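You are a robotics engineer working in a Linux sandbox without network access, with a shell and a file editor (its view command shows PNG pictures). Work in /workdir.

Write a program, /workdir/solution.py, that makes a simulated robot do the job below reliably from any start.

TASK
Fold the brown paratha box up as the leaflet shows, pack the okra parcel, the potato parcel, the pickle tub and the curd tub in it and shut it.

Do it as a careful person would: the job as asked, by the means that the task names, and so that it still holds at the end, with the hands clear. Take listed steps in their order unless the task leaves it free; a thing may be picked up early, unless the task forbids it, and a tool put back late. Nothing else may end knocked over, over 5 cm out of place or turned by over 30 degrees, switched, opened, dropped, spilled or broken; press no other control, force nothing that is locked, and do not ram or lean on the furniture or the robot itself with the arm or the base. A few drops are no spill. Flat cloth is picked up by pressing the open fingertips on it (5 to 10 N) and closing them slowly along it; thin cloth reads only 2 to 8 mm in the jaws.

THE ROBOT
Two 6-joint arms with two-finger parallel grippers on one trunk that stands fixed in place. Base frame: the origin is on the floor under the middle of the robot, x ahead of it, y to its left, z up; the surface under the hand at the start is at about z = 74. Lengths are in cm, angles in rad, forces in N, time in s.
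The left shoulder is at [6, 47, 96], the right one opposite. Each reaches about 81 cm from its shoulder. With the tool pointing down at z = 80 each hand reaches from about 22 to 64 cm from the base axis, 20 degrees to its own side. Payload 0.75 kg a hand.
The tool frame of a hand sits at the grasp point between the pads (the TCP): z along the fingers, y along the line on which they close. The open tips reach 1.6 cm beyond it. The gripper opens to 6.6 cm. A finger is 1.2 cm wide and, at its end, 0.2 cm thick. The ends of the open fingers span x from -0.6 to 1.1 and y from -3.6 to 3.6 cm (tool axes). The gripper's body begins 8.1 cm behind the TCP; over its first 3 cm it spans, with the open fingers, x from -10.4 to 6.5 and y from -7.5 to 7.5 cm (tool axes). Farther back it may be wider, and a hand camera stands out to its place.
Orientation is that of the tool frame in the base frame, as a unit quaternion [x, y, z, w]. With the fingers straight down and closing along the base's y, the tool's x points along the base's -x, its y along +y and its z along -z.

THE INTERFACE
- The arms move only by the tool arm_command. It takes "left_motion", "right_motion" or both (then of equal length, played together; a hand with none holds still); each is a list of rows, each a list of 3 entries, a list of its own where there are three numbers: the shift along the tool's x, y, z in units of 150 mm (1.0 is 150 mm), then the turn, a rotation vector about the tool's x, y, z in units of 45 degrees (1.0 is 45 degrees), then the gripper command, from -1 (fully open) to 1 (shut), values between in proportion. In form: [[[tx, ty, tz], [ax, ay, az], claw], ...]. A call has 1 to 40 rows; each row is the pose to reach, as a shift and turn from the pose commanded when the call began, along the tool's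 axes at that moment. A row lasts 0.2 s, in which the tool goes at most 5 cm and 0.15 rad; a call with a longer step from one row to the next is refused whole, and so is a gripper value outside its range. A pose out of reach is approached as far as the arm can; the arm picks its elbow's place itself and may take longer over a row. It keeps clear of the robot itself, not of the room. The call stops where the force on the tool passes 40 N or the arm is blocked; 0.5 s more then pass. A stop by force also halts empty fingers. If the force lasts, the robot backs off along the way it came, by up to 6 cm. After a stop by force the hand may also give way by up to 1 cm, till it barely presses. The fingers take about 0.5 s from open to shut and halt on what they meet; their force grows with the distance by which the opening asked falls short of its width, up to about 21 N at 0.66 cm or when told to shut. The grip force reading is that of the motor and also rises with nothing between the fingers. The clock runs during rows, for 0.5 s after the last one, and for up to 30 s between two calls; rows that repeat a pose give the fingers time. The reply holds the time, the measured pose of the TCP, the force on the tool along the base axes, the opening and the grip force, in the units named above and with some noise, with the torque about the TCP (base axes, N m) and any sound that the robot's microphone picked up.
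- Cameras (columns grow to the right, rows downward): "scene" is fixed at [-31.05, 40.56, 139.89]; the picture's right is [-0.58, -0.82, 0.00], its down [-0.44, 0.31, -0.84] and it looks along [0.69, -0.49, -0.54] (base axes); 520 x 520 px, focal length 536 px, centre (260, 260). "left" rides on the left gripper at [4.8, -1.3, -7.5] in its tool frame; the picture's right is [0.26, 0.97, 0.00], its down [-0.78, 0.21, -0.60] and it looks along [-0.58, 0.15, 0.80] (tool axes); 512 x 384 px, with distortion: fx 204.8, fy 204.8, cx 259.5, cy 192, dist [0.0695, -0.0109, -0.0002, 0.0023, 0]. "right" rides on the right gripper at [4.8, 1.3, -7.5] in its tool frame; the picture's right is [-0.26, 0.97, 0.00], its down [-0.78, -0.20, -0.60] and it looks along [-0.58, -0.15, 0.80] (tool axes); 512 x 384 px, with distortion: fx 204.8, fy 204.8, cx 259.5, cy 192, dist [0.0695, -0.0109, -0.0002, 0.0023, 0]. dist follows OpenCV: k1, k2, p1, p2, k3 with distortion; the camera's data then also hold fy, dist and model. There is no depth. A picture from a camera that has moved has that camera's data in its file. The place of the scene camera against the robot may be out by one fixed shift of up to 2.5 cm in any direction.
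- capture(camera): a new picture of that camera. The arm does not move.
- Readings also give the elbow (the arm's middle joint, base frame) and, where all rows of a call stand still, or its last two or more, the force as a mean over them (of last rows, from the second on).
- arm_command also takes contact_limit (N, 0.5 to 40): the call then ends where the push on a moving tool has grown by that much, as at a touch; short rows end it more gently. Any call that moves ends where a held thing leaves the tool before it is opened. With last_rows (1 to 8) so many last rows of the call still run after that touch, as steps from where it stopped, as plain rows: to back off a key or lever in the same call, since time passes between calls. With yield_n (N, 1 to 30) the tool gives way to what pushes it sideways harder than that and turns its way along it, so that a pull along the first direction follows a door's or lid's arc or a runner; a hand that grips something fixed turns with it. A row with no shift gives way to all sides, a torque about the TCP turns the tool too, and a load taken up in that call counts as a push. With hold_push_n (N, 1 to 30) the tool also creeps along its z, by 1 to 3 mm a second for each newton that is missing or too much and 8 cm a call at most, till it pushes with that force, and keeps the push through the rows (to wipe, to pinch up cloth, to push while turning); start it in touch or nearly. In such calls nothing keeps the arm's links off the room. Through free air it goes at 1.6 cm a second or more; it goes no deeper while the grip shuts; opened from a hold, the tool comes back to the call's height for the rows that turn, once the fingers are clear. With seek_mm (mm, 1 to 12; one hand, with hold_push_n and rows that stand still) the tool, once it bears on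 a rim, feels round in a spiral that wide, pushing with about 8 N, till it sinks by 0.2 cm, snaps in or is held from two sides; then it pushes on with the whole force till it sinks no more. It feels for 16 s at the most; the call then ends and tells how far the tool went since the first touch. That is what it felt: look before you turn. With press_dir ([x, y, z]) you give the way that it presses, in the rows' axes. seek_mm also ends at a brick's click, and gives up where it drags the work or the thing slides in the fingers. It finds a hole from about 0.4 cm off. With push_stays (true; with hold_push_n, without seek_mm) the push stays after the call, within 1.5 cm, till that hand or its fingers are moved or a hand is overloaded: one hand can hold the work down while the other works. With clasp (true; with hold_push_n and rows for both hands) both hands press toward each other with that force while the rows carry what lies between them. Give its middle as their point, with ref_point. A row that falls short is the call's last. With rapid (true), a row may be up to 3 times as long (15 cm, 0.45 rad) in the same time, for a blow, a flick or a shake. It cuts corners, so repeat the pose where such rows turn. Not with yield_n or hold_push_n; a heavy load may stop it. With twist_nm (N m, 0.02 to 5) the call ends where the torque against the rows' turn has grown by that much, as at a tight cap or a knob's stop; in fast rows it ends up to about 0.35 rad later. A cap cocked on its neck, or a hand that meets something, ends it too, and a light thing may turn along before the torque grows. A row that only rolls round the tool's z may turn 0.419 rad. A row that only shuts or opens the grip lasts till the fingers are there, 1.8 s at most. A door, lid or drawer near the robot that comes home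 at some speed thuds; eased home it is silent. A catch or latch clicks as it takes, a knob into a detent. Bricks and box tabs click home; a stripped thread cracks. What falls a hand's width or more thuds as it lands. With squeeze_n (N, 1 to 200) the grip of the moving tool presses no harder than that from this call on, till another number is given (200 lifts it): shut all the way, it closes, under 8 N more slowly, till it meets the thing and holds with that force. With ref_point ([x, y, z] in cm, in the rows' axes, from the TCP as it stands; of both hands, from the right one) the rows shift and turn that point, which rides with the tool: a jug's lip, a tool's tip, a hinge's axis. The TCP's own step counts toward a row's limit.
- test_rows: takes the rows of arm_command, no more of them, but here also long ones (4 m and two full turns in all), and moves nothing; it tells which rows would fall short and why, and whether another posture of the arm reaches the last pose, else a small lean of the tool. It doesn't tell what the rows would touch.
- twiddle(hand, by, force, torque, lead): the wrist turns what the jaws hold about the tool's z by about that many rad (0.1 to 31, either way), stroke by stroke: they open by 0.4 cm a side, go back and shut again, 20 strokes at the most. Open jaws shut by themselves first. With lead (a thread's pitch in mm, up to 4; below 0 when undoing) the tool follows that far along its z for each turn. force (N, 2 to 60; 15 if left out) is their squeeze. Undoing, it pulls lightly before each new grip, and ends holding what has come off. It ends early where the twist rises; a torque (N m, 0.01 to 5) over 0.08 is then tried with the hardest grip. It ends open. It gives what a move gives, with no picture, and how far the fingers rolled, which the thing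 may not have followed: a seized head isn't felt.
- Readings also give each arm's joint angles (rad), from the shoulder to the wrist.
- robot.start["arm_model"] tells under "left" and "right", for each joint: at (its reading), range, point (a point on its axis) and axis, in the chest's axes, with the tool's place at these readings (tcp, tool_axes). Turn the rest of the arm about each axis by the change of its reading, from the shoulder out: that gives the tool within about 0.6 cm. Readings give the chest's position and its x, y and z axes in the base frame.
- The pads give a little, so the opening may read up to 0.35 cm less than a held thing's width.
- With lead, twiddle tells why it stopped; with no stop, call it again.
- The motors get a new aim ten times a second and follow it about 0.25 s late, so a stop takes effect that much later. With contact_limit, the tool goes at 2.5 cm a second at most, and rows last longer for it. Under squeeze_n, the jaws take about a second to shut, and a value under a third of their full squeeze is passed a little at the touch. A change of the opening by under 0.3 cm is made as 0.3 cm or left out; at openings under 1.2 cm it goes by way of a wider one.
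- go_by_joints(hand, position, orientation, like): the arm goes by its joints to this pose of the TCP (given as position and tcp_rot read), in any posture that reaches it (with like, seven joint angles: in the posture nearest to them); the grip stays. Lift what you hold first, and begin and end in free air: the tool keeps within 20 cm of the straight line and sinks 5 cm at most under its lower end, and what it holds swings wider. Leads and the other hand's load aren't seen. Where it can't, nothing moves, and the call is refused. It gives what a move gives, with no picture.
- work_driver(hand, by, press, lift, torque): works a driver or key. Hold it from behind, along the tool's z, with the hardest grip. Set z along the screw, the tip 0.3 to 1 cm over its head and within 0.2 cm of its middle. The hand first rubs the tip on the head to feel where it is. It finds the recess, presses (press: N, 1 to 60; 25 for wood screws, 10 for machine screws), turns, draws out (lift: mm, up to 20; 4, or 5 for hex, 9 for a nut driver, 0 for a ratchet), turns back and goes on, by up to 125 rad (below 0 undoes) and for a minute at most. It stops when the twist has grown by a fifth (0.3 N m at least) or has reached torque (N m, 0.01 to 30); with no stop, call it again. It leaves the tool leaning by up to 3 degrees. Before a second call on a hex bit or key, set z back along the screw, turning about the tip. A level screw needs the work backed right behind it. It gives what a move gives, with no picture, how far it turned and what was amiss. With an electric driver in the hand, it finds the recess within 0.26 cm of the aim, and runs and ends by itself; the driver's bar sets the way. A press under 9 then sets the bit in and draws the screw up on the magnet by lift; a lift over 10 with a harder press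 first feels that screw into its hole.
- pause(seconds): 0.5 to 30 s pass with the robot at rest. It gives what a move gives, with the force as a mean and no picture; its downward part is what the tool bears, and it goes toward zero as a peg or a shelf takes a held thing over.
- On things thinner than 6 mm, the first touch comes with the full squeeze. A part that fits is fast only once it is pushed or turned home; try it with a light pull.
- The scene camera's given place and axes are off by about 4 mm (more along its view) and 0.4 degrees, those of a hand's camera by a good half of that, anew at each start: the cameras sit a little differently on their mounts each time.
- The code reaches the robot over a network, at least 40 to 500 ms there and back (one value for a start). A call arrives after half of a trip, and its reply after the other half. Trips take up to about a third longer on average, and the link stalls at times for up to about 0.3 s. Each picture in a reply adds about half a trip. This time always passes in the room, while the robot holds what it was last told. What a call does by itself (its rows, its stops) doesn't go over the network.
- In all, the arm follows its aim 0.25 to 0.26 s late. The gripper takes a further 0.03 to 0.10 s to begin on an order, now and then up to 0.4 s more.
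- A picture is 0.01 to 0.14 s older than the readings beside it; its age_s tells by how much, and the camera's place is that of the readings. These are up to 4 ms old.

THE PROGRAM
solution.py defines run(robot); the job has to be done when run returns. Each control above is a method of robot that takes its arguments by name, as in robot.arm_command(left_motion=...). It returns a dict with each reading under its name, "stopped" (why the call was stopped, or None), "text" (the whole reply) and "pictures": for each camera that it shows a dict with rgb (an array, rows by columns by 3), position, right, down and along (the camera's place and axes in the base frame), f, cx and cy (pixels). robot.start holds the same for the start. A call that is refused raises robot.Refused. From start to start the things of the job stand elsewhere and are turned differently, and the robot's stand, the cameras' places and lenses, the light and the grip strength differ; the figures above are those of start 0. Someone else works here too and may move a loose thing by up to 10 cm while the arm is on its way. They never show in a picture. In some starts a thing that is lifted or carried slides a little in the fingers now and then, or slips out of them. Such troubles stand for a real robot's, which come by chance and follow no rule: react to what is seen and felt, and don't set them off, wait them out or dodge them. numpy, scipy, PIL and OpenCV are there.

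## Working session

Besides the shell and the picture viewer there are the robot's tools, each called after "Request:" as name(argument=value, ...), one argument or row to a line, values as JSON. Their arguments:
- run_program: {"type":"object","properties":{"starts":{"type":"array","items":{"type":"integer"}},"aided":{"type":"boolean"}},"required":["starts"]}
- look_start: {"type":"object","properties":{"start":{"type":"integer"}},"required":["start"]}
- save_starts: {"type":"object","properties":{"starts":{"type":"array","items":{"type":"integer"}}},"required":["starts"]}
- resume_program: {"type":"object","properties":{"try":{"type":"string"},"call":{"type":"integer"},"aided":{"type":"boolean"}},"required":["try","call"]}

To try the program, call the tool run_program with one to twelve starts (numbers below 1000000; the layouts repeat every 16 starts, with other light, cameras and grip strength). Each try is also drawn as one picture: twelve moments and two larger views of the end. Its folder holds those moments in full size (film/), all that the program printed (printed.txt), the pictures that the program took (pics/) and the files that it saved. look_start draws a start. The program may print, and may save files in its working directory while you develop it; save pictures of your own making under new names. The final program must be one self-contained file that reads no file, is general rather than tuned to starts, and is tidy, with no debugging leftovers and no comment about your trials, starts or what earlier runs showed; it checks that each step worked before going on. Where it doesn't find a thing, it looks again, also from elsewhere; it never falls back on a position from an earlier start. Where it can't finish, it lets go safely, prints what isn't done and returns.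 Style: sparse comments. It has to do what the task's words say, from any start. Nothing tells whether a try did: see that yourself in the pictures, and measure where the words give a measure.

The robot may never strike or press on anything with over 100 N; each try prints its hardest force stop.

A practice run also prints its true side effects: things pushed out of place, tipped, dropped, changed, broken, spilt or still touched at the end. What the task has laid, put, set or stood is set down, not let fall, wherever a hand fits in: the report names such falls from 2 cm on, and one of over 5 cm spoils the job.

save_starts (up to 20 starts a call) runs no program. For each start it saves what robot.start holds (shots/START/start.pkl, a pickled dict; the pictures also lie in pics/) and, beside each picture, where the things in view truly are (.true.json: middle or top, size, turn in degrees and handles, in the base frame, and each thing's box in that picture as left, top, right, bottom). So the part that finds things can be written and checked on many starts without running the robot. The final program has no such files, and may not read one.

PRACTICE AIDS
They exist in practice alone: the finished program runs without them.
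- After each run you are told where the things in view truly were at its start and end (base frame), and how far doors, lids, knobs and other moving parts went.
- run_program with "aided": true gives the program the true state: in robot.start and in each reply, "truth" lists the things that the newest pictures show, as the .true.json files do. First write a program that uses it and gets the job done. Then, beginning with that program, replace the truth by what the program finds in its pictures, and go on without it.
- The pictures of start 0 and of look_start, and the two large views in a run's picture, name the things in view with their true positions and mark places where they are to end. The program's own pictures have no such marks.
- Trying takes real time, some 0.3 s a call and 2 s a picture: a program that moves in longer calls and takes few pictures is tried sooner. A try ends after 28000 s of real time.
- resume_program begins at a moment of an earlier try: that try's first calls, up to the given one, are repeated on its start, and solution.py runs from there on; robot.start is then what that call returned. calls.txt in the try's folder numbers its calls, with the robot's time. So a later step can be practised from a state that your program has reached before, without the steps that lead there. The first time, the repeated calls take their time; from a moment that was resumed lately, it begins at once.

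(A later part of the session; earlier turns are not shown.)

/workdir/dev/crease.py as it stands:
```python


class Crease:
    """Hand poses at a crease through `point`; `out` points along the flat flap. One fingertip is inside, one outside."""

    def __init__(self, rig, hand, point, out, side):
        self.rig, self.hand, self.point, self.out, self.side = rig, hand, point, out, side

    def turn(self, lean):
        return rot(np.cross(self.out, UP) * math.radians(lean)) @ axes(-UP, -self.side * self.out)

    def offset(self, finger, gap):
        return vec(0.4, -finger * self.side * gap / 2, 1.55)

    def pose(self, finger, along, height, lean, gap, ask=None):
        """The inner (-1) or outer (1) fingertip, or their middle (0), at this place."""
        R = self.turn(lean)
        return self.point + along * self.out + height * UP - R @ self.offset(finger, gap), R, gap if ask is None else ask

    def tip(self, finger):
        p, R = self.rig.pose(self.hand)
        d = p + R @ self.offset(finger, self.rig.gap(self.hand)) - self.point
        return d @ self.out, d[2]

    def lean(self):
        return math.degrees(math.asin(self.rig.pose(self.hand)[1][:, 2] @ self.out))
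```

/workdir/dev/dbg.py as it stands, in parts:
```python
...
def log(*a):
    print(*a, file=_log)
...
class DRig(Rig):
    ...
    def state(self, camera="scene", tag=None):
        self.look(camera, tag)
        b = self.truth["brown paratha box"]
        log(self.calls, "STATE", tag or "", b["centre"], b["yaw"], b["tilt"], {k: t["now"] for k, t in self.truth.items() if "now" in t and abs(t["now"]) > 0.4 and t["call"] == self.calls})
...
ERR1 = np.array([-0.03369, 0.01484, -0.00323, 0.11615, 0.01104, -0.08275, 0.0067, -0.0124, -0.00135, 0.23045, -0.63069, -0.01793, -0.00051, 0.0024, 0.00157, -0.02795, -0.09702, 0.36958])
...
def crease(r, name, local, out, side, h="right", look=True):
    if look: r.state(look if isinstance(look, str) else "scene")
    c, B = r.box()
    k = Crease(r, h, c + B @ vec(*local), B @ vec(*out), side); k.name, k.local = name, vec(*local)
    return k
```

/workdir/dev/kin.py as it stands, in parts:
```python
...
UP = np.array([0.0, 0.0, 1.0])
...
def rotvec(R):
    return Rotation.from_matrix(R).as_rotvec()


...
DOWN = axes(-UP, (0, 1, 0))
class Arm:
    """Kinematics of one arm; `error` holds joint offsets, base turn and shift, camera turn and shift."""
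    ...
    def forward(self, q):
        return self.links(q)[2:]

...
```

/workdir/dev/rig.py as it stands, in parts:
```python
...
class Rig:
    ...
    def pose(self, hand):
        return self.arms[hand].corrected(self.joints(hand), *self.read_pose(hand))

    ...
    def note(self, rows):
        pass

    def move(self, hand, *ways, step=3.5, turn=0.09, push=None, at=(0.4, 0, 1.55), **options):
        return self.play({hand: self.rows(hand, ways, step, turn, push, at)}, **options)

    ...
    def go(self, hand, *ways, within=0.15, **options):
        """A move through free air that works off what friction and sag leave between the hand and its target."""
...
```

```bash
cd /workdir/dev; cat lg.sh mk.sh; ./lg.sh '^T|stroke|STATE|stopped|reach' | cut -c1-170; cat fing.py; cat ../runs/027_start1/calls.txt | tail -3
```

```text
#!/bin/bash
d=$(ls -d /workdir/runs/*/ | tail -${2:-1} | head -1); echo $d
sed -e 's/  */ /g' -e 's/\[ /[/g' -e 's/ \]/]/g' $d/log.txt | grep -E "${1:-.}" | cut -c1-${W:-220}
#!/bin/bash
cd /workdir/dev; cat "$@" > ../solution.py; python3 -m py_compile ../solution.py
/workdir/runs/027_start1/
2 STATE [32.5, -30.1, 74.1] -174.0 0 {}
T 4 [-1.12 0.57] [5.2 -0.01] lean -5.2 gap 6.34 2.0 flap -0.0 [7.5 2.4 1.8] off 0.11 -174.0
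T 5 [-0.99 0.22] [5.28 -0.] lean -2.0 gap 6.27 0.1 flap -0.0 [1.3 0.6 8.8] off 0.05 -174.0
T 6 [-0.95 0.16] [5.29 -0.03] lean -1.8 gap 6.24 0.0 flap 0.0 [-0.1 -0.1 24.8] off 0.05 -174.0
T 7 [-0.95 0.17] [5.29 -0.02] lean -1.8 gap 6.24 0.0 flap 0.0 [-1.7 -2. 24.8] off 0.05 -174.0
stroke 0.0 inside 1.0 to 21.0
T 9 [-0.99 0.2] [5.04 1.02] lean 7.7 gap 6.08 11.4 flap 11.6 [8.5 2.5 14.4] off 0.05 -174.0
T 10 [-1. 0.21] [4.81 1.81] lean 15.4 gap 6.02 12.6 flap 20.8 [7.1 1.9 17.1] off 0.05 -174.0
13 STATE [32.1, -30.2, 74.1] -174.0 0 {'left side': 4.5}
T 15 [-1.1 0.61] [5.21 0.04] lean -5.2 gap 6.34 1.4 flap 4.5 [7.2 3.1 2.] off 0.15 -173.0
T 16 [-1.07 0.2] [5.17 -0.02] lean -2.0 gap 6.24 0.1 flap 4.5 [1.6 0.7 8.2] off -0.02 -173.0
T 17 [-1.06 0.14] [5.17 -0.04] lean -1.7 gap 6.24 0.0 flap 4.5 [0.8 0.5 23.7] off -0.02 -173.0
T 18 [-1.06 0.14] [5.17 -0.03] lean -1.6 gap 6.24 0.2 flap 4.5 [0.2 -0.1 24.5] off -0.02 -173.0
stroke 4.5 inside 1.0 to 61.5
T 20 [-1.01 0.18] [5.04 1.04] lean 8.0 gap 6.11 11.3 flap 16.4 [9.1 2.7 13.7] off -0.02 -173.0
T 21 [-1.02 0.22] [4.71 2.07] lean 17.9 gap 6.02 11.1 flap 28.5 [5.7 2.1 16.4] off -0.02 -173.0
T 22 [-0.1 0.22] [4.47 2.6] lean 27.6 gap 5.15 4.4 flap 33.8 [6.8 1. 13.4] off 0.80 -173.0
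T 23 [0.08 0.25] [3.9 3.26] lean 38.2 gap 4.86 3.8 flap 43.5 [4.6 0.7 24.4] off 0.91 -173.0
T 24 [0.04 0.29] [3.41 3.79] lean 46.1 gap 4.86 9.4 flap 51.3 [5.3 1.9 23.1] off 0.91 -173.0
27 STATE [31.1, -30.6, 74.1] -173.0 0 {'left side': 20.4}
T 29 [-1.66 0.5] [4.8 0.46] lean -0.3 gap 6.46 0.0 flap 20.3 [4. 2.2 -2.7] off 0.54 -172.0
T 30 [-1.66 0.15] [4.84 0.15] lean -0.0 gap 6.5 0.6 flap 19.2 [0.9 -0.1 16.8] off 0.06 -172.0
T 31 [-1.65 0.15] [4.81 0.14] lean -0.1 gap 6.46 0.5 flap 19.2 [-1.3 -1.1 20.4] off 0.06 -172.0
T 32 [-1.66 0.14] [4.8 0.13] lean -0.1 gap 6.46 0.1 flap 19.2 [-0.6 -0.3 22.7] off 0.06 -172.0
stroke 20.4 inside 1.7 to 83.4
T 34 [-0.83 0.2] [4.65 1.04] lean 8.7 gap 5.54 5.1 flap 30.8 [8. 3.9 12.6] off 0.58 -172.0
T 35 [-0.85 0.24] [4.31 1.86] lean 17.5 gap 5.41 6.1 flap 41.7 [9.1 3. 12.9] off 0.58 -172.0
T 36 [-0.83 0.25] [3.85 2.56] lean 26.3 gap 5.22 6.0 flap 52.0 [8. 3.7 12.4] off 0.68 -172.0
T 37 [-0.72 0.23] [3.32 3.12] lean 35.6 gap 4.96 6.2 flap 61.9 [4.2 0.7 25.3] off 0.78 -172.0
T 38 [-0.06 0.3] [3.12 3.45] lean 44.7 gap 4.48 4.5 flap 66.3 [8.5 3.1 17.9] off 1.28 -172.0
T 39 [0.05 0.28] [3.05 3.56] lean 47.5 gap 4.45 8.8 flap 69.0 [5.3 0.9 23.9] off 1.38 -172.0
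42 STATE [29.2, -31.1, 74.1] -172.0 0 {'left side': 33.9, 'back wall': 0.7, 'left lid wing': 0.8}
T 44 [-2.42 0.54] [4.14 0.52] lean -0.2 gap 6.56 0.3 flap 33.8 [4.1 2.2 -1.9] off 0.31 -172.0
T 45 [-2.33 0.17] [4.23 0.13] lean -0.3 gap 6.56 0.2 flap 31.9 [1.9 -0.6 14.8] off 0.04 -172.0
T 46 [-2.31 0.14] [4.12 0.1] lean -0.3 gap 6.43 5.3 flap 33.6 [-1.6 0.2 23.9] off 0.04 -172.0
T 47 [-2.31 0.15] [4.09 0.11] lean -0.4 gap 6.4 3.3 flap 34.4 [-1.7 -1. 23.6] off 0.04 -172.0
stroke 33.9 inside 2.4 to 138.9
T 49 [-2.35 0.21] [3.52 0.97] lean 7.5 gap 5.92 0.0 flap 50.1 [7.5 3.7 11.7] off 0.04 -172.0
T 50 [-2.36 0.22] [3.29 1.78] lean 15.5 gap 5.86 0.2 flap 58.1 [6.2 4.1 13.6] off 0.04 -172.0
T 51 [-2.39 0.23] [2.64 2.32] lean 22.5 gap 5.44 0.2 flap 70.1 [4.9 0.8 16.7] off 0.04 -172.0
T 52 [-2.38 0.22] [1.93 2.72] lean 30.1 gap 4.99 0.0 flap 82.0 [6.3 3.9 14.6] off 0.14 -172.0
T 53 [-2.41 0.2] [0.82 2.73] lean 38.1 gap 4.1 0.0 flap 98.4 [2.7 0.2 31.9] off 0.04 -172.0
T 54 [-2.39 0.21] [0.19 2.79] lean 45.1 gap 3.65 0.0 flap 108.6 [3.4 1.5 24.1] off 0.04 -172.0
T 55 [-2.4 0.21] [-0.5 2.29] lean 47.6 gap 2.82 0.0 flap 119.9 [2.5 1.3 25.] off 0.05 -172.0
T 56 [-2.3 0.19] [-1.11 1.49] lean 47.6 gap 1.76 0.0 flap 132.7 [4.4 -0.3 23.4] off 0.09 -171.0
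T 57 [-2.32 0.22] [-1.46 1.17] lean 48.0 gap 1.28 4.6 flap 143.9 [3.4 -1.6 26.3] off 0.09 -171.0
T 58 [-2.61 0.24] [0.01 1.78] lean 30.6 gap 3.04 0.2 flap 107.9 [3.8 -1.7 8.8] off 3.38 -170.0
T 59 [-3.05 0.24] [1.13 1.67] lean 19.0 gap 4.42 0.0 flap 88.4 [0.8 1.2 1.2] off 5.24 -168.0
T 60 [-3.77 0.25] [0.61 0.84] lean 7.7 gap 4.42 0.1 flap 87.2 [-1.1 -2.4 3.6] off 5.67 -168.0
T 61 [-3.71 0.2] [0.71 0.25] lean 0.7 gap 4.42 0.0 flap 80.6 [-1.9 -2.7 8.2] off 5.87 -168.0
T 62 [-1.66 6.62] [4.25 6.89] lean 2.6 gap 5.92 0.1 flap 77.1 [0.3 0.4 -3.3] off 5.97 -168.0
63 STATE [23.0, -32.9, 74.1] -168.0 0 {'left side': 77.1, 'left lid wing': 0.8}
T 65 [-3.74 0.79] [0.87 0.78] lean -0.1 gap 4.61 0.4 flap 77.2 [3.1 2.5 -3.5] off 0.13 -167.0
T 66 [-3.79 0.18] [0.85 0.19] lean 0.1 gap 4.64 0.9 flap 77.2 [0.6 0.1 16.4] off -0.32 -167.0
T 67 [-3.81 0.17] [0.83 0.18] lean 0.1 gap 4.64 0.3 flap 77.3 [-1.2 0.1 19.7] off -0.32 -167.0
T 68 [-3.8 0.17] [0.81 0.18] lean 0.1 gap 4.61 0.0 flap 77.4 [-0.3 -0.6 20.8] off -0.32 -167.0
stroke 77.1 inside 3.5 to 137.1
T 70 [-3.76 0.19] [0.07 0.37] lean 2.7 gap 3.84 9.0 flap 101.2 [8.1 4.5 10.6] off -0.22 -167.0
T 71 [-2.41 0.19] [0.08 0.26] lean 1.7 gap 2.5 3.5 flap 93.3 [6.2 1.6 9.3] off 1.10 -166.0
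T 72 [-1.81 0.18] [0.01 0.21] lean 0.8 gap 1.82 19.8 flap 95.2 [11.6 1.6 25.4] off 1.29 -166.0
T 73 [-0.84 0.19] [0.09 0.21] lean 1.3 gap 0.93 19.3 flap 100.3 [9. 2.8 12.4] off 2.06 -167.0
T 74 [-0.05 0.22] [0.01 0.23] lean 5.0 gap 0.06 32.9 flap 95.2 [8.1 2.4 13.8] off 2.61 -168.0
75 t125.0 r 9 at [28.24 -29.49 75.77] err [2.26 0.05 -0.43] [-4.7 20.5 -1.] F [7.2 2.5 11.9] gap 0.38 0.0 right hand out of reach, approached as far as the arm can: row 2
T 75 [-0.16 0.2] [0.22 0.26] lean 8.1 gap 0.38 0.0 flap 91.3 [7.2 2.5 11.9] off 3.02 -168.0
76 t126.3 r 5 at [28.39 -29.42 75.99] err [2.63 0.44 -1.06] [-2. 11.1 -0.2] F [9.4 2.8 16.1] gap 3.33 0.2 right hand out of reach, approached as far as the arm can: row 1
T 76 [-0.41 0.2] [2.89 0.71] lean 8.7 gap 3.33 0.2 flap 77.1 [9.4 2.8 16.1] off 4.04 -168.0
77 t127.7 r 6 at [28.47 -29.38 76.07] err [3.07 0.55 -0.95] [0.3 1.1 -0.] F [8.4 2.6 17.2] gap 4.26 0.0 right hand out of reach, approached as far as the arm can: row 1 (
T 77 [-0.42 0.2] [3.79 0.87] lean 9.0 gap 4.26 0.0 flap 77.0 [8.4 2.6 17.2] off 4.39 -167.0
78 t128.6 r 6 at [28.46 -29.38 76.07] err [3.18 0.58 -0.52] [1.8 -5.8 -0.] F [8.4 2. 18.3] gap 4.26 0.1 right hand out of reach, approached as far as the arm can: row 1 (
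T 78 [-0.33 0.2] [3.88 0.87] lean 9.0 gap 4.26 0.1 flap 77.0 [8.4 2. 18.3] off 4.49 -167.0
79 t129.5 r 11 at [28.47 -29.37 76.1] err [1.82 0.3 -6.18] [1.8 -5.7 -0.] F [8.7 0.1 17.] gap 4.58 0.0 right hand out of reach, approached as far as the arm can: row 1 (r
T 79 [-0.38 0.21] [4.14 0.92] lean 9.0 gap 4.58 0.0 flap 77.0 [8.7 0.1 17.] off 4.59 -167.0
80 STATE [18.0, -34.0, 74.1] -167.0 0 {'left side': 77.0, 'left lid wing': 0.7}
exec(open('kin.py').read())
import pickle
from geo import camRp, proj
np.set_printoptions(precision=2,suppress=True,linewidth=160)
s=pickle.load(open('../shots/1/start.pkl','rb')); a=Arm('right',s)
a.error=np.array([-0.03369, 0.01484, -0.00323, 0.11615, 0.01104, -0.08275, 0.0067, -0.0124, -0.00135, 0.23045, -0.63069, -0.01793, -0.00051, 0.0024, 0.00157, -0.02795, -0.09702, 0.36958])
ims=[]
for j in (0,1,2,3):
    d=pickle.load(open(f'../runs/004_start1/g{j}.pkl','rb')); pic=d['pic']; q=np.array(d['rep']['right_joint angles'])[a.USED]; gap=d['rep']['right_finger_gap']
    R0,p0=camRp(pic); pc,Rc=a.camera(q,p0,R0); pt,Rt=a.true_pose(q)
    Rm=Rt.T@Rc; pm=Rt.T@(pc-pt)
    if j==0: print(pm,Rm.T, pic['f'])
    im=cv2.resize((255*(pic['rgb'][:,:,::-1]/255.)**.55).astype(np.uint8),None,fx=3,fy=3,interpolation=cv2.INTER_CUBIC)
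    for sg in (1,-1):
        for P in [(x,sg*(gap/2+t),1.6) for x in (-.6,.6) for t in (0,.2)]:
            u=proj(pic,np.array([P]),Rm,pm)[0]; cv2.circle(im,tuple(int(v*3+1.5) for v in u),1,(0,0,255),-1)
        for z in (0,-2,-4):
            u=proj(pic,np.array([(0,sg*gap/2,z)]),Rm,pm)[0]; cv2.circle(im,tuple(int(v*3+1.5) for v in u),2,(0,255,0),-1)
    ims.append(im[330:800,400:1150])
cv2.imwrite('../v/m.png',np.vstack([np.hstack(ims[:2]),np.hstack(ims[2:])]))
F={'A':[(6.59,-1,168,163),(6.59,1,591,55),(4.99,-1,215,152),(4.99,1,534,70),(3.3,-1,265,139),(3.3,1,475,85),(1.6,-1,316,126),(1.6,1,420,100)],
'B':[(6.59,-1,195,213),(6.59,1,594,118),(4.99,-1,239,203),(4.99,1,539,130),(3.3,-1,287,191),(3.3,1,486,144),(1.6,-1,337,180)],
'hole':[(6.59,-1,142,265),(6.59,1,648,150),(4.99,-1,196,253),(4.99,1,585,168),(3.3,-1,250,241),(3.3,1,517,182)]}
for k,v in F.items():
    r=least_squares(lambda x:np.concatenate([proj(pic,np.array([[x[0],s*(g/2+x[1])+x[3],x[2]]]),Rm,pm)[0]-((X+398.5)/3,(Y+328.5)/3) for g,s,X,Y in v]),[0,0,1.6,0]); print(k,r.x,np.abs(r.fun).max())
78 128.6 s arm_command
79 129.5 s arm_command
80 129.7 s capture
```

```bash
cd /workdir/dev; grep -n "hold_push\|yield_n\|contact_limit" *.py | cut -c1-220; for d in ../runs/0*; do grep -l "push" $d/log.txt 2>/dev/null; done; grep -h "push" ../runs/*/log.txt | cut -c1-420 | head -12
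```

```text
e9.py:8:        r.move(h, (p + UP * 72, S), contact_limit=12, step=0.4)
../runs/020_start1/log.txt
T   push [ -4.97  -0.52 -24.  ]
T   push [ -3.24  -0.17 -28.44]
T   push [ -1.79   0.26 -32.28]
T   push [ -0.22   0.81 -35.76]
T   push [  0.87   0.76 -37.96]
T   push [  1.     0.99 -40.12]
T   push [  2.05   1.98 -42.16]
T   push [  2.5    2.05 -43.84]
T   push [  2.8    2.44 -45.04]
T   push [  3.09   2.76 -48.44]
T   push [  4.82   3.67 -51.64]
T   push [  5.71   4.3  -52.84]
```

```bash
cd /workdir/dev; cat > e13.py <<'EOF'
def run(robot):
    r = DRig(robot); h = "right"
    r.arms[h].error = ERR1
    r.move("left", ((25, 30, 105), DOWN))
    k = crease(r, "left side", (9.6, 2, 0), (1, 0, 0), 1)
    def held(ways, n=25, **o):
        d = r.aim[h][1].T @ -UP
        r.move(h, *ways, step=1.0, turn=0.06, hold_push_n=n, press_dir=d.tolist(), **o)
        log("T text", r.reading["text"].split("\n")[0:2], [l for l in r.reading["text"].split("\n")[2:] if not l.startswith(_STD)])
        k.note()
    r.go(h, k.pose(-1, -8, 3, 0, 5), k.pose(-1, -8, 0.5, 0, 5))
    k.note()
    held([k.pose(-1, -8, 0.17, 3, 5)] * 8)
    r.reading = r.robot.pause(seconds=1); k.note()
    held([k.pose(-1, -8, 0.17, 3, 5)] * 8)
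    for l in (12, 24, 36, 48):
        held([k.pose(-1, -8, 0.17, l, 5)])
    held([k.pose(-1, -8, 0.17, 48, 3)] * 3)
    held([k.pose(-1, -8, 0.17, 3, 3)])
    held([k.pose(-1, -8, 0.17, 3, 3)] * 4, push_stays=True)
    r.reading = r.robot.pause(seconds=1); k.note()
    r.move(h, k.pose(-1, -8, 5, 0, 5)); k.note()
    r.move(h, k.pose(-1, -8, 8, 0, 5)); k.note()
    r.state()
EOF
./mk.sh kin.py rig.py crease.py fold.py dbg.py e13.py
```

```text
(no output)
```

Request:
run_program(
  starts=[1],
  aided=true,
)

```text
start 1: the program ran to its end; ended at 27 s after 17 calls; force stops 3, the hardest at 50 N; side effects: none; picture: runs/028_start1/film.png
truly, at the start (base frame, cm): brown paratha box middle [32.5, -30.1, 74.1], turned -174.0 degrees; okra parcel middle [46.1, 9.1, 75.6], turned 133.0 degrees; brown paratha box inside top [32.5, -30.2, 74.2], turned -174.0 degrees; potato parcel middle [41.4, 14.1, 75.6], turned 135.0 degrees; pickle tub middle [37.4, 0.5, 75.8], turned 134.0 degrees; curd tub middle [32.4, 5.7, 75.8], turned 134.0 degrees; brown paratha box left side middle [44.7, -28.9, 74.1], turned to 0.0 degrees (shut 90.0, open 0.0); brown paratha box front wall middle [31.2, -17.6, 74.1], turned to -0.0 degrees (shut 90.0, open 0.0); brown paratha box left front ear middle [43.3, -16.3, 74.1], turned to -0.0 degrees (shut 90.0, open 0.0); brown paratha box wall top middle [30.9, -14.8, 74.1], turned to -0.0 degrees (shut 90.0, open 0.0); brown paratha box inner wall middle [30.6, -12.0, 74.1], turned to -0.0 degrees (shut 90.0, open 0.0); brown paratha box back wall middle [33.8, -42.6, 74.1], turned to -0.0 degrees (shut 90.0, open 0.0); brown paratha box right side middle [20.4, -31.4, 74.1], turned to 0.0 degrees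 (shut 90.0, open 0.0); brown paratha box left back ear middle [45.9, -41.3, 74.1], turned to 0.0 degrees (shut 90.0, open 0.0); order tray middle [40.3, 8.3, 74.6], turned 134.0 degrees; leaflet middle [65.2, -33.4, 87.3], turned -88.0 degrees
truly, at the end (base frame, cm): brown paratha box middle [33.1, -30.1, 74.1], turned -174.0 degrees; okra parcel middle [46.1, 9.1, 75.6], turned 133.0 degrees; brown paratha box inside top [33.1, -30.2, 74.2], turned -174.0 degrees; potato parcel middle [41.4, 14.1, 75.6], turned 135.0 degrees; pickle tub middle [37.4, 0.5, 75.8], turned 134.0 degrees; curd tub middle [32.4, 5.7, 75.8], turned 134.0 degrees; brown paratha box left side middle [45.2, -28.8, 74.1], turned to 0.4 degrees (shut 90.0, open 0.0); brown paratha box front wall middle [31.7, -17.6, 74.1], turned to 0.0 degrees (shut 90.0, open 0.0); brown paratha box wall top middle [31.4, -14.8, 74.1], turned to -0.0 degrees (shut 90.0, open 0.0); brown paratha box left front ear middle [43.8, -16.2, 74.1], turned to 0.1 degrees (shut 90.0, open 0.0); brown paratha box back wall middle [34.4, -42.6, 74.1], turned to 0.0 degrees (shut 90.0, open 0.0); brown paratha box right side middle [20.9, -31.4, 74.1], turned to 0.1 degrees (shut 90.0, open 0.0); brown paratha box inner wall middle [31.1, -12.0, 74.1], turned to -0.0 degrees (shut 90.0, open 0.0); brown paratha box right front ear middle [19.6, -18.8, 74.1], turned to 0.0 degrees (shut 90.0, open 0.0); brown paratha box right back ear middle [22.3, -43.8, 74.1], turned to 0.1 degrees (shut 90.0, open 0.0); brown paratha box lid middle [35.7, -54.7, 74.1], turned to -0.0 degrees (shut 90.0, open 0.0)
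truly, parts that move: brown paratha box left side turns from 90 (shut) to 0 (open) degrees: 0 at the start, 0 to 0.4 on the way, 0.4 at the end; brown paratha box front wall turns from 90 (shut) to 0 (open) degrees: -0 at the start, -0 to 0.1 on the way, 0 at the end; brown paratha box left front ear turns from 90 (shut) to 0 (open) degrees: -0 at the start, -0 to 0.1 on the way, 0.1 at the end; brown paratha box wall top turns from 90 (shut) to 0 (open) degrees: -0 at the start, -0 to -0 on the way, -0 at the end; brown paratha box inner wall turns from 90 (shut) to 0 (open) degrees: -0 at the start, -0 to -0 on the way, -0 at the end; brown paratha box back wall turns from 90 (shut) to 0 (open) degrees: -0 at the start, -0 to 0.1 on the way, 0 at the end; brown paratha box right side turns from 90 (shut) to 0 (open) degrees: 0 at the start, 0 to 0.1 on the way, 0.1 at the end; brown paratha box left back ear turns from 90 (shut) to 0 (open) degrees: 0 at the start, 0 to 0.2 on the way, 0.2 at the end
```

```bash
cd /workdir/dev; W=330 ./lg.sh '^T|stroke|STATE|stopped|reach'; cat ../runs/028*/calls.txt | tr '\n' ';'
```

```text
/workdir/runs/028_start1/
2 STATE [32.5, -30.1, 74.1] -174.0 0 {}
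T 3 [-8.03 0.48] [-2.94 0.52] lean 0.4 gap 5.09 0.0 flap 0.0 [0. 0.4 1.4] off 0.00 -174.0
4 t8.5 r 8 at [36.67 -27.25 75.98] err [0.43 0.05 0.13] [0.1 -1.2 -0.1] F [1.7 0.3 0.4] gap 6.27 0.1 stopped in row 5 (right hand): the force on the tool passed its limit at 42 N (the readings are from after the stop); the commanded pose is now the measured one | [32.4, -30.1, 74.1] -174.0 0 
T text ['time: 8.5', 'left_position: [24.73, 30.33, 105.01]'] ['stopped in row 5 (right hand): the force on the tool passed its limit at 42 N (the readings are from after the stop); the commanded pose is now the measured one']
T 4 [-8.07 0.2] [-1.81 0.66] lean 4.3 gap 6.27 0.1 flap 0.2 [1.7 0.3 0.4] off 0.10 -174.0
T 5 [-7.76 0.23] [-2.52 0.61] lean 4.2 gap 5.25 0.0 flap 0.2 [0.4 0.3 0.2] off 0.00 -174.0
T text ['time: 12.5', 'left_position: [24.73, 30.33, 105.01]'] []
T 6 [-7.72 0.16] [-2.77 0.46] lean 3.4 gap 4.96 0.8 flap 0.2 [-4.3 -3.7 25.2] off 0.00 -174.0
T text ['time: 13.8', 'left_position: [24.73, 30.33, 105.02]'] []
T 7 [-7.68 0.18] [-2.82 1.29] lean 12.8 gap 4.99 1.8 flap 0.2 [-8.3 -5.5 35.5] off 0.00 -174.0
T text ['time: 15.2', 'left_position: [24.73, 30.33, 105.02]'] []
T 8 [-7.76 0.17] [-3.29 2.25] lean 24.9 gap 4.93 0.0 flap 0.2 [-13. -8.8 32.1] off 0.00 -174.0
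T text ['time: 16.7', 'left_position: [24.73, 30.33, 105.02]'] []
T 9 [-7.75 0.22] [-3.89 3.13] lean 37.1 gap 4.83 0.0 flap 0.2 [-10.9 -6. 31.] off 0.00 -174.0
T text ['time: 18.2', 'left_position: [24.73, 30.33, 105.02]'] []
T 10 [-7.79 0.19] [-4.65 3.82] lean 49.1 gap 4.8 0.1 flap 0.2 [-7.6 -3.4 22.4] off 0.00 -174.0
T text ['time: 19.5', 'left_position: [24.73, 30.33, 105.02]'] []
T 11 [-7.84 0.16] [-6.07 2.26] lean 49.9 gap 2.75 0.0 flap 0.4 [-10.2 -6. 31.8] off -0.39 -174.0
12 t20.7 r 14 at [34.54 -27.52 76.47] err [-0.78 -0.18 0.67] [4.1 -42.3 0.3] F [1. 0.5 3.] gap 2.98 0.1 stopped in row 3 (right hand): the force on the tool passed its limit at 50 N (the readings are from after the stop); the commanded pose is now the measured one | [33.1, -30.1, 74.1] -174.0 0 
T text ['time: 20.7', 'left_position: [24.73, 30.34, 105.02]'] ['stopped in row 3 (right hand): the force on the tool passed its limit at 50 N (the readings are from after the stop); the commanded pose is now the measured one']
T 12 [-7.83 0.32] [-5.75 2.45] lean 45.7 gap 2.98 0.1 flap 0.4 [1. 0.5 3.] off -0.60 -174.0
13 t22.1 r 16 at [34.88 -27.41 76.41] err [-0.44 -0.06 0.61] [4. -37.9 0.7] F [-0.2 0.7 4.1] gap 2.98 0.2 stopped in row 4 (right hand): the force on the tool passed its limit at 43 N (the readings are from after the stop); the commanded pose is now the measured one | [33.2, -30.0, 74.1] -174.0 0 
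T text ['time: 22.1', 'left_position: [24.73, 30.34, 105.03]'] ['stopped in row 4 (right hand): the force on the tool passed its limit at 43 N (the readings are from after the stop); the commanded pose is now the measured one']
T 13 [-7.75 0.27] [-5.51 2.23] lean 41.3 gap 2.98 0.2 flap 0.4 [-0.2 0.7 4.1] off -0.71 -174.0
T 14 [-7.74 0.28] [-5.54 2.23] lean 41.5 gap 2.94 0.0 flap 0.4 [-0.3 0.3 3.6] off -0.71 -174.0
T 15 [-8.85 4.75] [-4.05 4.71] lean -0.4 gap 4.8 0.1 flap 0.4 [-3. -2. 1.2] off -0.60 -174.0
T 16 [-8.79 7.69] [-3.99 7.63] lean -0.7 gap 4.8 0.0 flap 0.4 [0. 0.1 -2.9] off -0.60 -174.0
17 STATE [33.1, -30.1, 74.1] -174.0 0 {}
1 2.0 s arm_command;2 2.2 s capture;3 7.0 s arm_command;4 8.5 s arm_command;5 10.2 s pause;6 12.5 s arm_command;7 13.8 s arm_command;8 15.2 s arm_command;9 16.7 s arm_command;10 18.2 s arm_command;11 19.5 s arm_command;12 20.7 s arm_command;13 22.1 s arm_command;14 23.8 s pause;15 26.2 s arm_command;16 27.1 s arm_command;17 27.3 s capture;
```

```bash
cd /workdir/dev; cat > fr.py <<'EOF'
exec(open('kin.py').read())
import pickle,sys
np.set_printoptions(precision=1,suppress=True,linewidth=200)
s=pickle.load(open('../shots/1/start.pkl','rb')); a=Arm('right',s)
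def J(q):
    p,R=a.forward(q); o=[]
    for d in 1e-5*np.eye(6):
        p1,R1=a.forward(q+d); o.append(np.r_[p1-p,rotvec(R1@R.T)]/1e-5)
    return np.array(o)
for run in sys.argv[1:]:
    T=[t for t in pickle.load(open(f'../runs/{run}/trace.pkl','rb')) if t['hand']=='right']
    for t0,t in zip(T,T[1:]):
        q=t['q']; Jt=J(q); tau=-Jt@np.r_[t['force'],100*t['torque']]
        pd=a.STIFFNESS*(t['cmd']-q); fr=t['lead']*a.STIFFNESS
        w=np.linalg.solve(Jt,tau-fr)
        p,R=a.forward(q)
        print(t['call'],'dq',np.round(100*(q-t0['q'])).astype(int),'tau',tau.round().astype(int),'pd-tau',(pd-tau).round().astype(int),'F',t['force'],'Fc',-w[:3],'M',(-w[3:]).round())
EOF
python3 fr.py 027_start1 | sed -e 's/  */ /g' -e 's/\[ /[/g' -e 's/ \]/]/g' | head -52
```

```text
4 dq [1 -2 8 1 -6 2] tau [63 240 355 39 156 2] pd-tau [6 -460 10 21 -151 15] F [7.5 2.4 1.8] Fc [-9.9 -6.5 5.5] M [310. -448. 5.]
5 dq [1 -2 5 -4 -8 4] tau [15 424 256 12 36 -11] pd-tau [15 -393 112 10 -229 -7] F [1.3 0.6 8.8] Fc [-15.6 -8.6 12.3] M [175. -541. 12.]
6 dq [0 0 1 0 -1 0] tau [12 1060 501 20 -23 -9] pd-tau [3 -53 -104 11 -71 -9] F [-0.1 -0.1 24.8] Fc [-5.1 -2.2 14.5] M [14. -282. -10.]
7 dq [0 0 0 0 0 0] tau [48 1036 428 39 -48 -9] pd-tau [-19 -13 -4 -31 -52 -6] F [-1.7 -2. 24.8] Fc [-6.7 -4.1 14.5] M [14. -308. -8.]
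8 dq [0 0 0 0 0 0] tau [55 962 509 28 -14 -6] pd-tau [-40 61 -84 27 -86 -12] F [2.5 0.2 22.3] Fc [-2.5 -1.9 12.] M [3. -243. -9.]
9 dq [3 -8 15 -11 -22 12] tau [96 744 639 42 152 -6] pd-tau [-11 -175 34 -112 -188 13] F [8.5 2.5 14.4] Fc [-7.5 -6.5 17.6] M [159. -469. 13.]
10 dq [3 -5 12 -19 -17 20] tau [101 816 649 43 132 -14] pd-tau [-15 -14 -36 -126 -130 29] F [7.1 1.9 17.1] Fc [-8.9 -7.3 19.4] M [159. -510. 4.]
11 dq [-6 12 -25 30 36 -33] tau [2 162 -2 8 -53 6] pd-tau [-26 274 -61 -26 164 12] F [-2.1 -1.4 5.] Fc [14.6 7.7 1.5] M [-170. 524. -12.]
12 dq [0 -14 -6 0 21 1] tau [25 -87 -43 4 10 2] pd-tau [-60 -615 111 -12 -89 -14] F [0.4 -0.5 -2.2] Fc [3.9 0.7 8.7] M [-6. 245. 3.]
14 dq [-2 19 -7 4 -4 -5] tau [3 0 -111 1 -83 0] pd-tau [-52 281 34 63 -44 -22] F [-3. -1.7 1.8] Fc [2. 0. -7.8] M [105. 54. 11.]
15 dq [1 -2 7 1 -6 1] tau [29 246 360 32 154 3] pd-tau [42 -455 20 24 -152 25] F [7.2 3.1 2.] Fc [-10. -5.7 5.7] M [314. -435. 4.]
16 dq [1 -2 5 -4 -8 4] tau [14 402 256 18 44 -8] pd-tau [20 -361 84 -52 -208 2] F [1.6 0.7 8.2] Fc [-15.2 -8.4 11.8] M [168. -542. 12.]
17 dq [0 0 0 0 -1 0] tau [10 1028 521 19 1 -12] pd-tau [8 14 -102 -9 -91 0] F [0.8 0.5 23.7] Fc [-4.2 -1.6 13.3] M [10. -285. -13.]
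18 dq [0 0 0 0 0 0] tau [21 1038 497 17 -23 -12] pd-tau [-1 38 -79 18 -82 1] F [0.2 -0.1 24.5] Fc [-4.8 -2.1 14.1] M [12. -275. -13.]
19 dq [0 0 0 0 0 0] tau [32 1047 532 9 -42 -4] pd-tau [-12 30 -153 -23 -46 -3] F [2.1 0.6 25.2] Fc [-2.9 -1.4 14.8] M [1. -211. -11.]
20 dq [3 -8 15 -12 -22 13] tau [100 725 654 45 167 -4] pd-tau [0 -108 -48 -89 -184 20] F [9.1 2.7 13.7] Fc [-6.8 -6.2 16.9] M [159. -473. 13.]
21 dq [4 -6 15 -29 -21 31] tau [63 759 591 39 112 -10] pd-tau [30 27 3 -128 -139 45] F [5.7 2.1 16.4] Fc [-10.4 -7.5 18.] M [177. -546. 11.]
22 dq [5 -3 13 -79 -12 82] tau [126 652 555 52 -55 -3] pd-tau [-17 153 109 -253 -63 73] F [6.8 1. 13.4] Fc [-8.7 -13.5 11.1] M [495. -601. 182.]
23 dq [7 1 11 -83 15 87] tau [72 1038 682 69 -283 -2] pd-tau [-25 377 -2 13 -12 19] F [4.6 0.7 24.4] Fc [-1. -6.2 6.3] M [321. -487. 146.]
24 dq [5 3 7 -23 19 28] tau [56 1009 683 68 -371 -2] pd-tau [-3 397 -34 -46 12 34] F [5.3 1.9 23.1] Fc [0.4 -5.2 6.5] M [286. -440. 156.]
25 dq [-24 12 -60 224 19 -241] tau [-8 121 -38 -4 -63 0] pd-tau [-9 269 60 70 67 -15] F [-2.7 -1.3 4.3] Fc [14. 7.8 0.8] M [-171. 525. -21.]
26 dq [0 -15 -5 0 20 -1] tau [-12 -127 -44 -6 27 1] pd-tau [-17 -470 18 22 8 8] F [0.6 0.6 -3.4] Fc [4. 1.7 7.6] M [-9. 241. 3.]
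28 dq [1 11 7 0 -19 0] tau [-2 80 58 1 5 1] pd-tau [-11 187 178 58 -160 -26] F [0.6 0.4 1.8] Fc [-3.1 -2. -8.5] M [210. -118. 40.]
29 dq [1 -1 7 0 -5 2] tau [3 -32 127 11 79 4] pd-tau [12 -508 102 21 -214 0] F [4. 2.2 -2.7] Fc [-11.5 -6.6 1.3] M [326. -360. 19.]
30 dq [0 0 1 0 -2 0] tau [31 627 291 3 -57 -4] pd-tau [-8 2 -22 45 -88 -2] F [0.9 -0.1 16.8] Fc [-3.5 -1.8 6.1] M [159. -88. -12.]
31 dq [0 0 0 0 0 0] tau [13 742 277 5 -87 3] pd-tau [-25 103 54 0 -75 3] F [-1.3 -1.1 20.4] Fc [-5.5 -3.3 9.6] M [172. -100. -5.]
32 dq [0 0 0 0 0 0] tau [1 850 360 -4 -71 1] pd-tau [-24 107 72 9 -79 5] F [-0.6 -0.3 22.7] Fc [-4.5 -2.6 12.1] M [174. -79. -7.]
33 dq [0 0 0 0 0 0] tau [-15 873 430 -7 -37 -5] pd-tau [-8 85 2 12 -113 11] F [0.7 1.1 22.4] Fc [-3.2 -1.2 11.8] M [165. -82. -13.]
34 dq [4 -7 14 -14 -20 15] tau [48 650 616 26 165 -12] pd-tau [28 -184 52 -97 -230 22] F [8. 3.9 12.6] Fc [-7.2 -5. 15.8] M [151. -483. 1.]
35 dq [4 -5 13 -30 -19 33] tau [110 672 664 47 150 -14] pd-tau [-8 -56 -3 -227 -173 63] F [9.1 3. 12.9] Fc [-6.7 -6.9 14.] M [200. -595. 6.]
36 dq [5 -3 12 -78 -9 82] tau [59 647 646 51 -9 -9] pd-tau [38 72 26 -212 -110 50] F [8. 3.7 12.4] Fc [-7. -11.3 9.4] M [553. -605. 187.]
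37 dq [6 1 10 -75 13 80] tau [74 1032 676 55 -279 -13] pd-tau [3 352 66 -264 85 58] F [4.2 0.7 25.3] Fc [-1.4 -6.5 5.6] M [356. -517. 131.]
38 dq [6 5 8 -30 23 35] tau [86 832 692 68 -358 3] pd-tau [45 442 -16 -71 149 45] F [8.5 3.1 17.9] Fc [3.7 -4.4 0.2] M [311. -453. 166.]
39 dq [2 2 2 -4 8 6] tau [87 965 606 47 -396 5] pd-tau [31 326 -16 -16 1 34] F [5.3 0.9 23.9] Fc [0.5 -6.8 6.6] M [292. -431. 168.]
40 dq [-28 8 -59 230 6 -251] tau [10 81 -41 9 -46 6] pd-tau [-14 256 54 85 89 -8] F [-2. -1.6 3.1] Fc [13.9 7.3 -0.6] M [-163. 504. -12.]
41 dq [0 -16 -5 1 21 0] tau [27 -126 -75 3 5 -2] pd-tau [-38 -494 96 16 -27 -1] F [0.2 -0.6 -3.2] Fc [3.3 0.3 8.2] M [-6. 238. 1.]
43 dq [1 11 9 0 -21 -1] tau [-24 92 75 1 10 3] pd-tau [52 140 135 7 -141 -4] F [0.6 1. 2.1] Fc [-2.8 -1.3 -8.8] M [214. -105. 40.]
44 dq [2 -1 6 0 -5 3] tau [14 7 153 5 81 -1] pd-tau [1 -592 161 45 -228 -1] F [4.1 2.2 -1.9] Fc [-10.5 -6.5 2.3] M [335. -334. 11.]
45 dq [0 1 1 1 -2 -1] tau [57 529 264 25 -42 5] pd-tau [-38 45 25 -31 -172 11] F [1.9 -0.6 14.8] Fc [-2.4 -2.3 3.4] M [157. -90. -4.]
46 dq [0 0 0 0 0 0] tau [-34 793 290 -18 -120 1] pd-tau [-28 2 33 -18 -93 8] F [-1.6 0.2 23.9] Fc [-5.2 -2.7 12.5] M [153. -55. -9.]
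47 dq [0 0 0 0 0 0] tau [-4 804 290 1 -98 6] pd-tau [11 4 109 -33 -126 7] F [-1.7 -1. 23.6] Fc [-5.9 -2.9 12.2] M [172. -86. -4.]
48 dq [0 0 0 0 0 0] tau [17 790 305 5 -91 3] pd-tau [-10 18 94 -37 -133 16] F [-0.8 -1. 23.] Fc [-5. -2.9 11.6] M [168. -81. -7.]
49 dq [4 -7 12 -12 -18 14] tau [53 566 555 19 141 -13] pd-tau [11 -88 -1 -179 -188 40] F [7.5 3.7 11.7] Fc [-7.1 -5.1 15.1] M [140. -475. -8.]
50 dq [4 -5 11 -28 -16 30] tau [20 619 575 19 137 -16] pd-tau [48 34 -20 25 -124 2] F [6.2 4.1 13.6] Fc [-9.1 -5.7 14.9] M [192. -568. -4.]
51 dq [4 -3 10 -58 -10 61] tau [85 659 494 37 -5 -2] pd-tau [34 92 160 -425 -130 103] F [4.9 0.8 16.7] Fc [-10.8 -13.2 12.9] M [464. -660. 114.]
52 dq [6 0 9 -79 6 84] tau [23 653 602 49 -131 -10] pd-tau [50 301 63 -253 39 58] F [6.3 3.9 14.6] Fc [-5.6 -9. 10.3] M [446. -513. 150.]
53 dq [7 3 8 -38 18 43] tau [66 1168 669 48 -403 -12] pd-tau [-29 178 -57 -187 -70 64] F [2.7 0.2 31.9] Fc [-1.9 -7.6 11.9] M [358. -465. 139.]
54 dq [6 6 6 -15 19 22] tau [53 894 526 25 -379 -7] pd-tau [39 368 17 -95 82 39] F [3.4 1.5 24.1] Fc [-1. -7. 5.3] M [326. -441. 150.]
55 dq [3 4 2 -3 8 6] tau [46 894 468 9 -391 -7] pd-tau [74 387 30 -105 90 52] F [2.5 1.3 25.] Fc [-2. -7.9 6.6] M [318. -435. 154.]
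56 dq [1 2 1 0 2 1] tau [115 845 435 -8 -407 1] pd-tau [50 365 6 -107 69 65] F [4.4 -0.3 23.4] Fc [-0.2 -9.8 5.1] M [332. -449. 176.]
57 dq [0 1 0 -1 2 2] tau [129 900 389 -25 -429 3] pd-tau [43 409 70 -26 11 51] F [3.4 -1.6 26.3] Fc [-1.3 -11.3 8.1] M [328. -443. 178.]
58 dq [-6 -18 -3 39 -42 -49] tau [114 305 198 21 -161 13] pd-tau [-36 75 10 -153 -143 75] F [3.8 -1.7 8.8] Fc [8.6 6.7 32.8] M [-430. 522. -130.]
```

```bash
cd /workdir/dev; cat > fr2.py <<'EOF'
exec(open('kin.py').read())
import pickle,sys
np.set_printoptions(precision=4,suppress=True,linewidth=200)
s=pickle.load(open('../shots/1/start.pkl','rb')); a=Arm('right',s)
def J(q):
    p,R=a.forward(q); o=[]
    for d in 1e-5*np.eye(6):
        p1,R1=a.forward(q+d); o.append(np.r_[p1-p,rotvec(R1@R.T)]/1e-5)
    return np.array(o)
D=[]
for run,last in (('027_start1',68),('026_start1',30),('025_start1',40)):
    T=[t for t in pickle.load(open(f'../runs/{run}/trace.pkl','rb')) if t['hand']=='right' and t['call']<last]
    for t0,t in zip(T,T[1:]):
        q=t['q']; tau=-J(q)@np.r_[t['force'],100*t['torque']]
        D.append((t['cmd']-q,tau,q-t0['q'],t['lead']))
e,tau,dq,lead=map(np.array,zip(*D))
for j in range(6):
    d=np.sign(lead[:,j]); ok=(np.abs(dq[:,j])>0.02)&(np.sign(dq[:,j])==d)
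    A=np.c_[tau[:,j],d,d*tau[:,j],1+0*d][ok]
    r=least_squares(lambda x:A@(x*[1e-4,1,1e-5,1])-e[ok,j],np.zeros(4),loss='soft_l1',f_scale=.002)
    x=r.x*[1e-4,1,1e-5,1]
    print(j,ok.sum(),'K %.0f fr %.4f dfr/1000 %.4f off %.4f rms %.4f'%(1/x[0],x[1],x[2]*1000,x[3],r.fun.std()), 'tau range',tau[ok,j].min().round(),tau[ok,j].max().round())
EOF
python3 fr2.py
```

```text
0 50 K 14228 fr 0.0049 dfr/1000 -0.0231 off 0.0029 rms 0.0229 tau range -53.0 126.0
1 64 K 24459 fr 0.0083 dfr/1000 -0.0018 off -0.0012 rms 0.0083 tau range -150.0 1206.0
2 75 K 34066 fr 0.0051 dfr/1000 0.0039 off 0.0048 rms 0.0449 tau range -124.0 928.0
3 57 K -71245 fr 0.0074 dfr/1000 -0.1275 off -0.0034 rms 0.2100 tau range -12.0 69.0
4 76 K 19334 fr 0.0060 dfr/1000 0.0073 off -0.0015 rms 0.0236 tau range -448.0 190.0
5 63 K 1088 fr 0.0090 dfr/1000 -0.2998 off 0.0040 rms 0.2155 tau range -16.0 14.0
```

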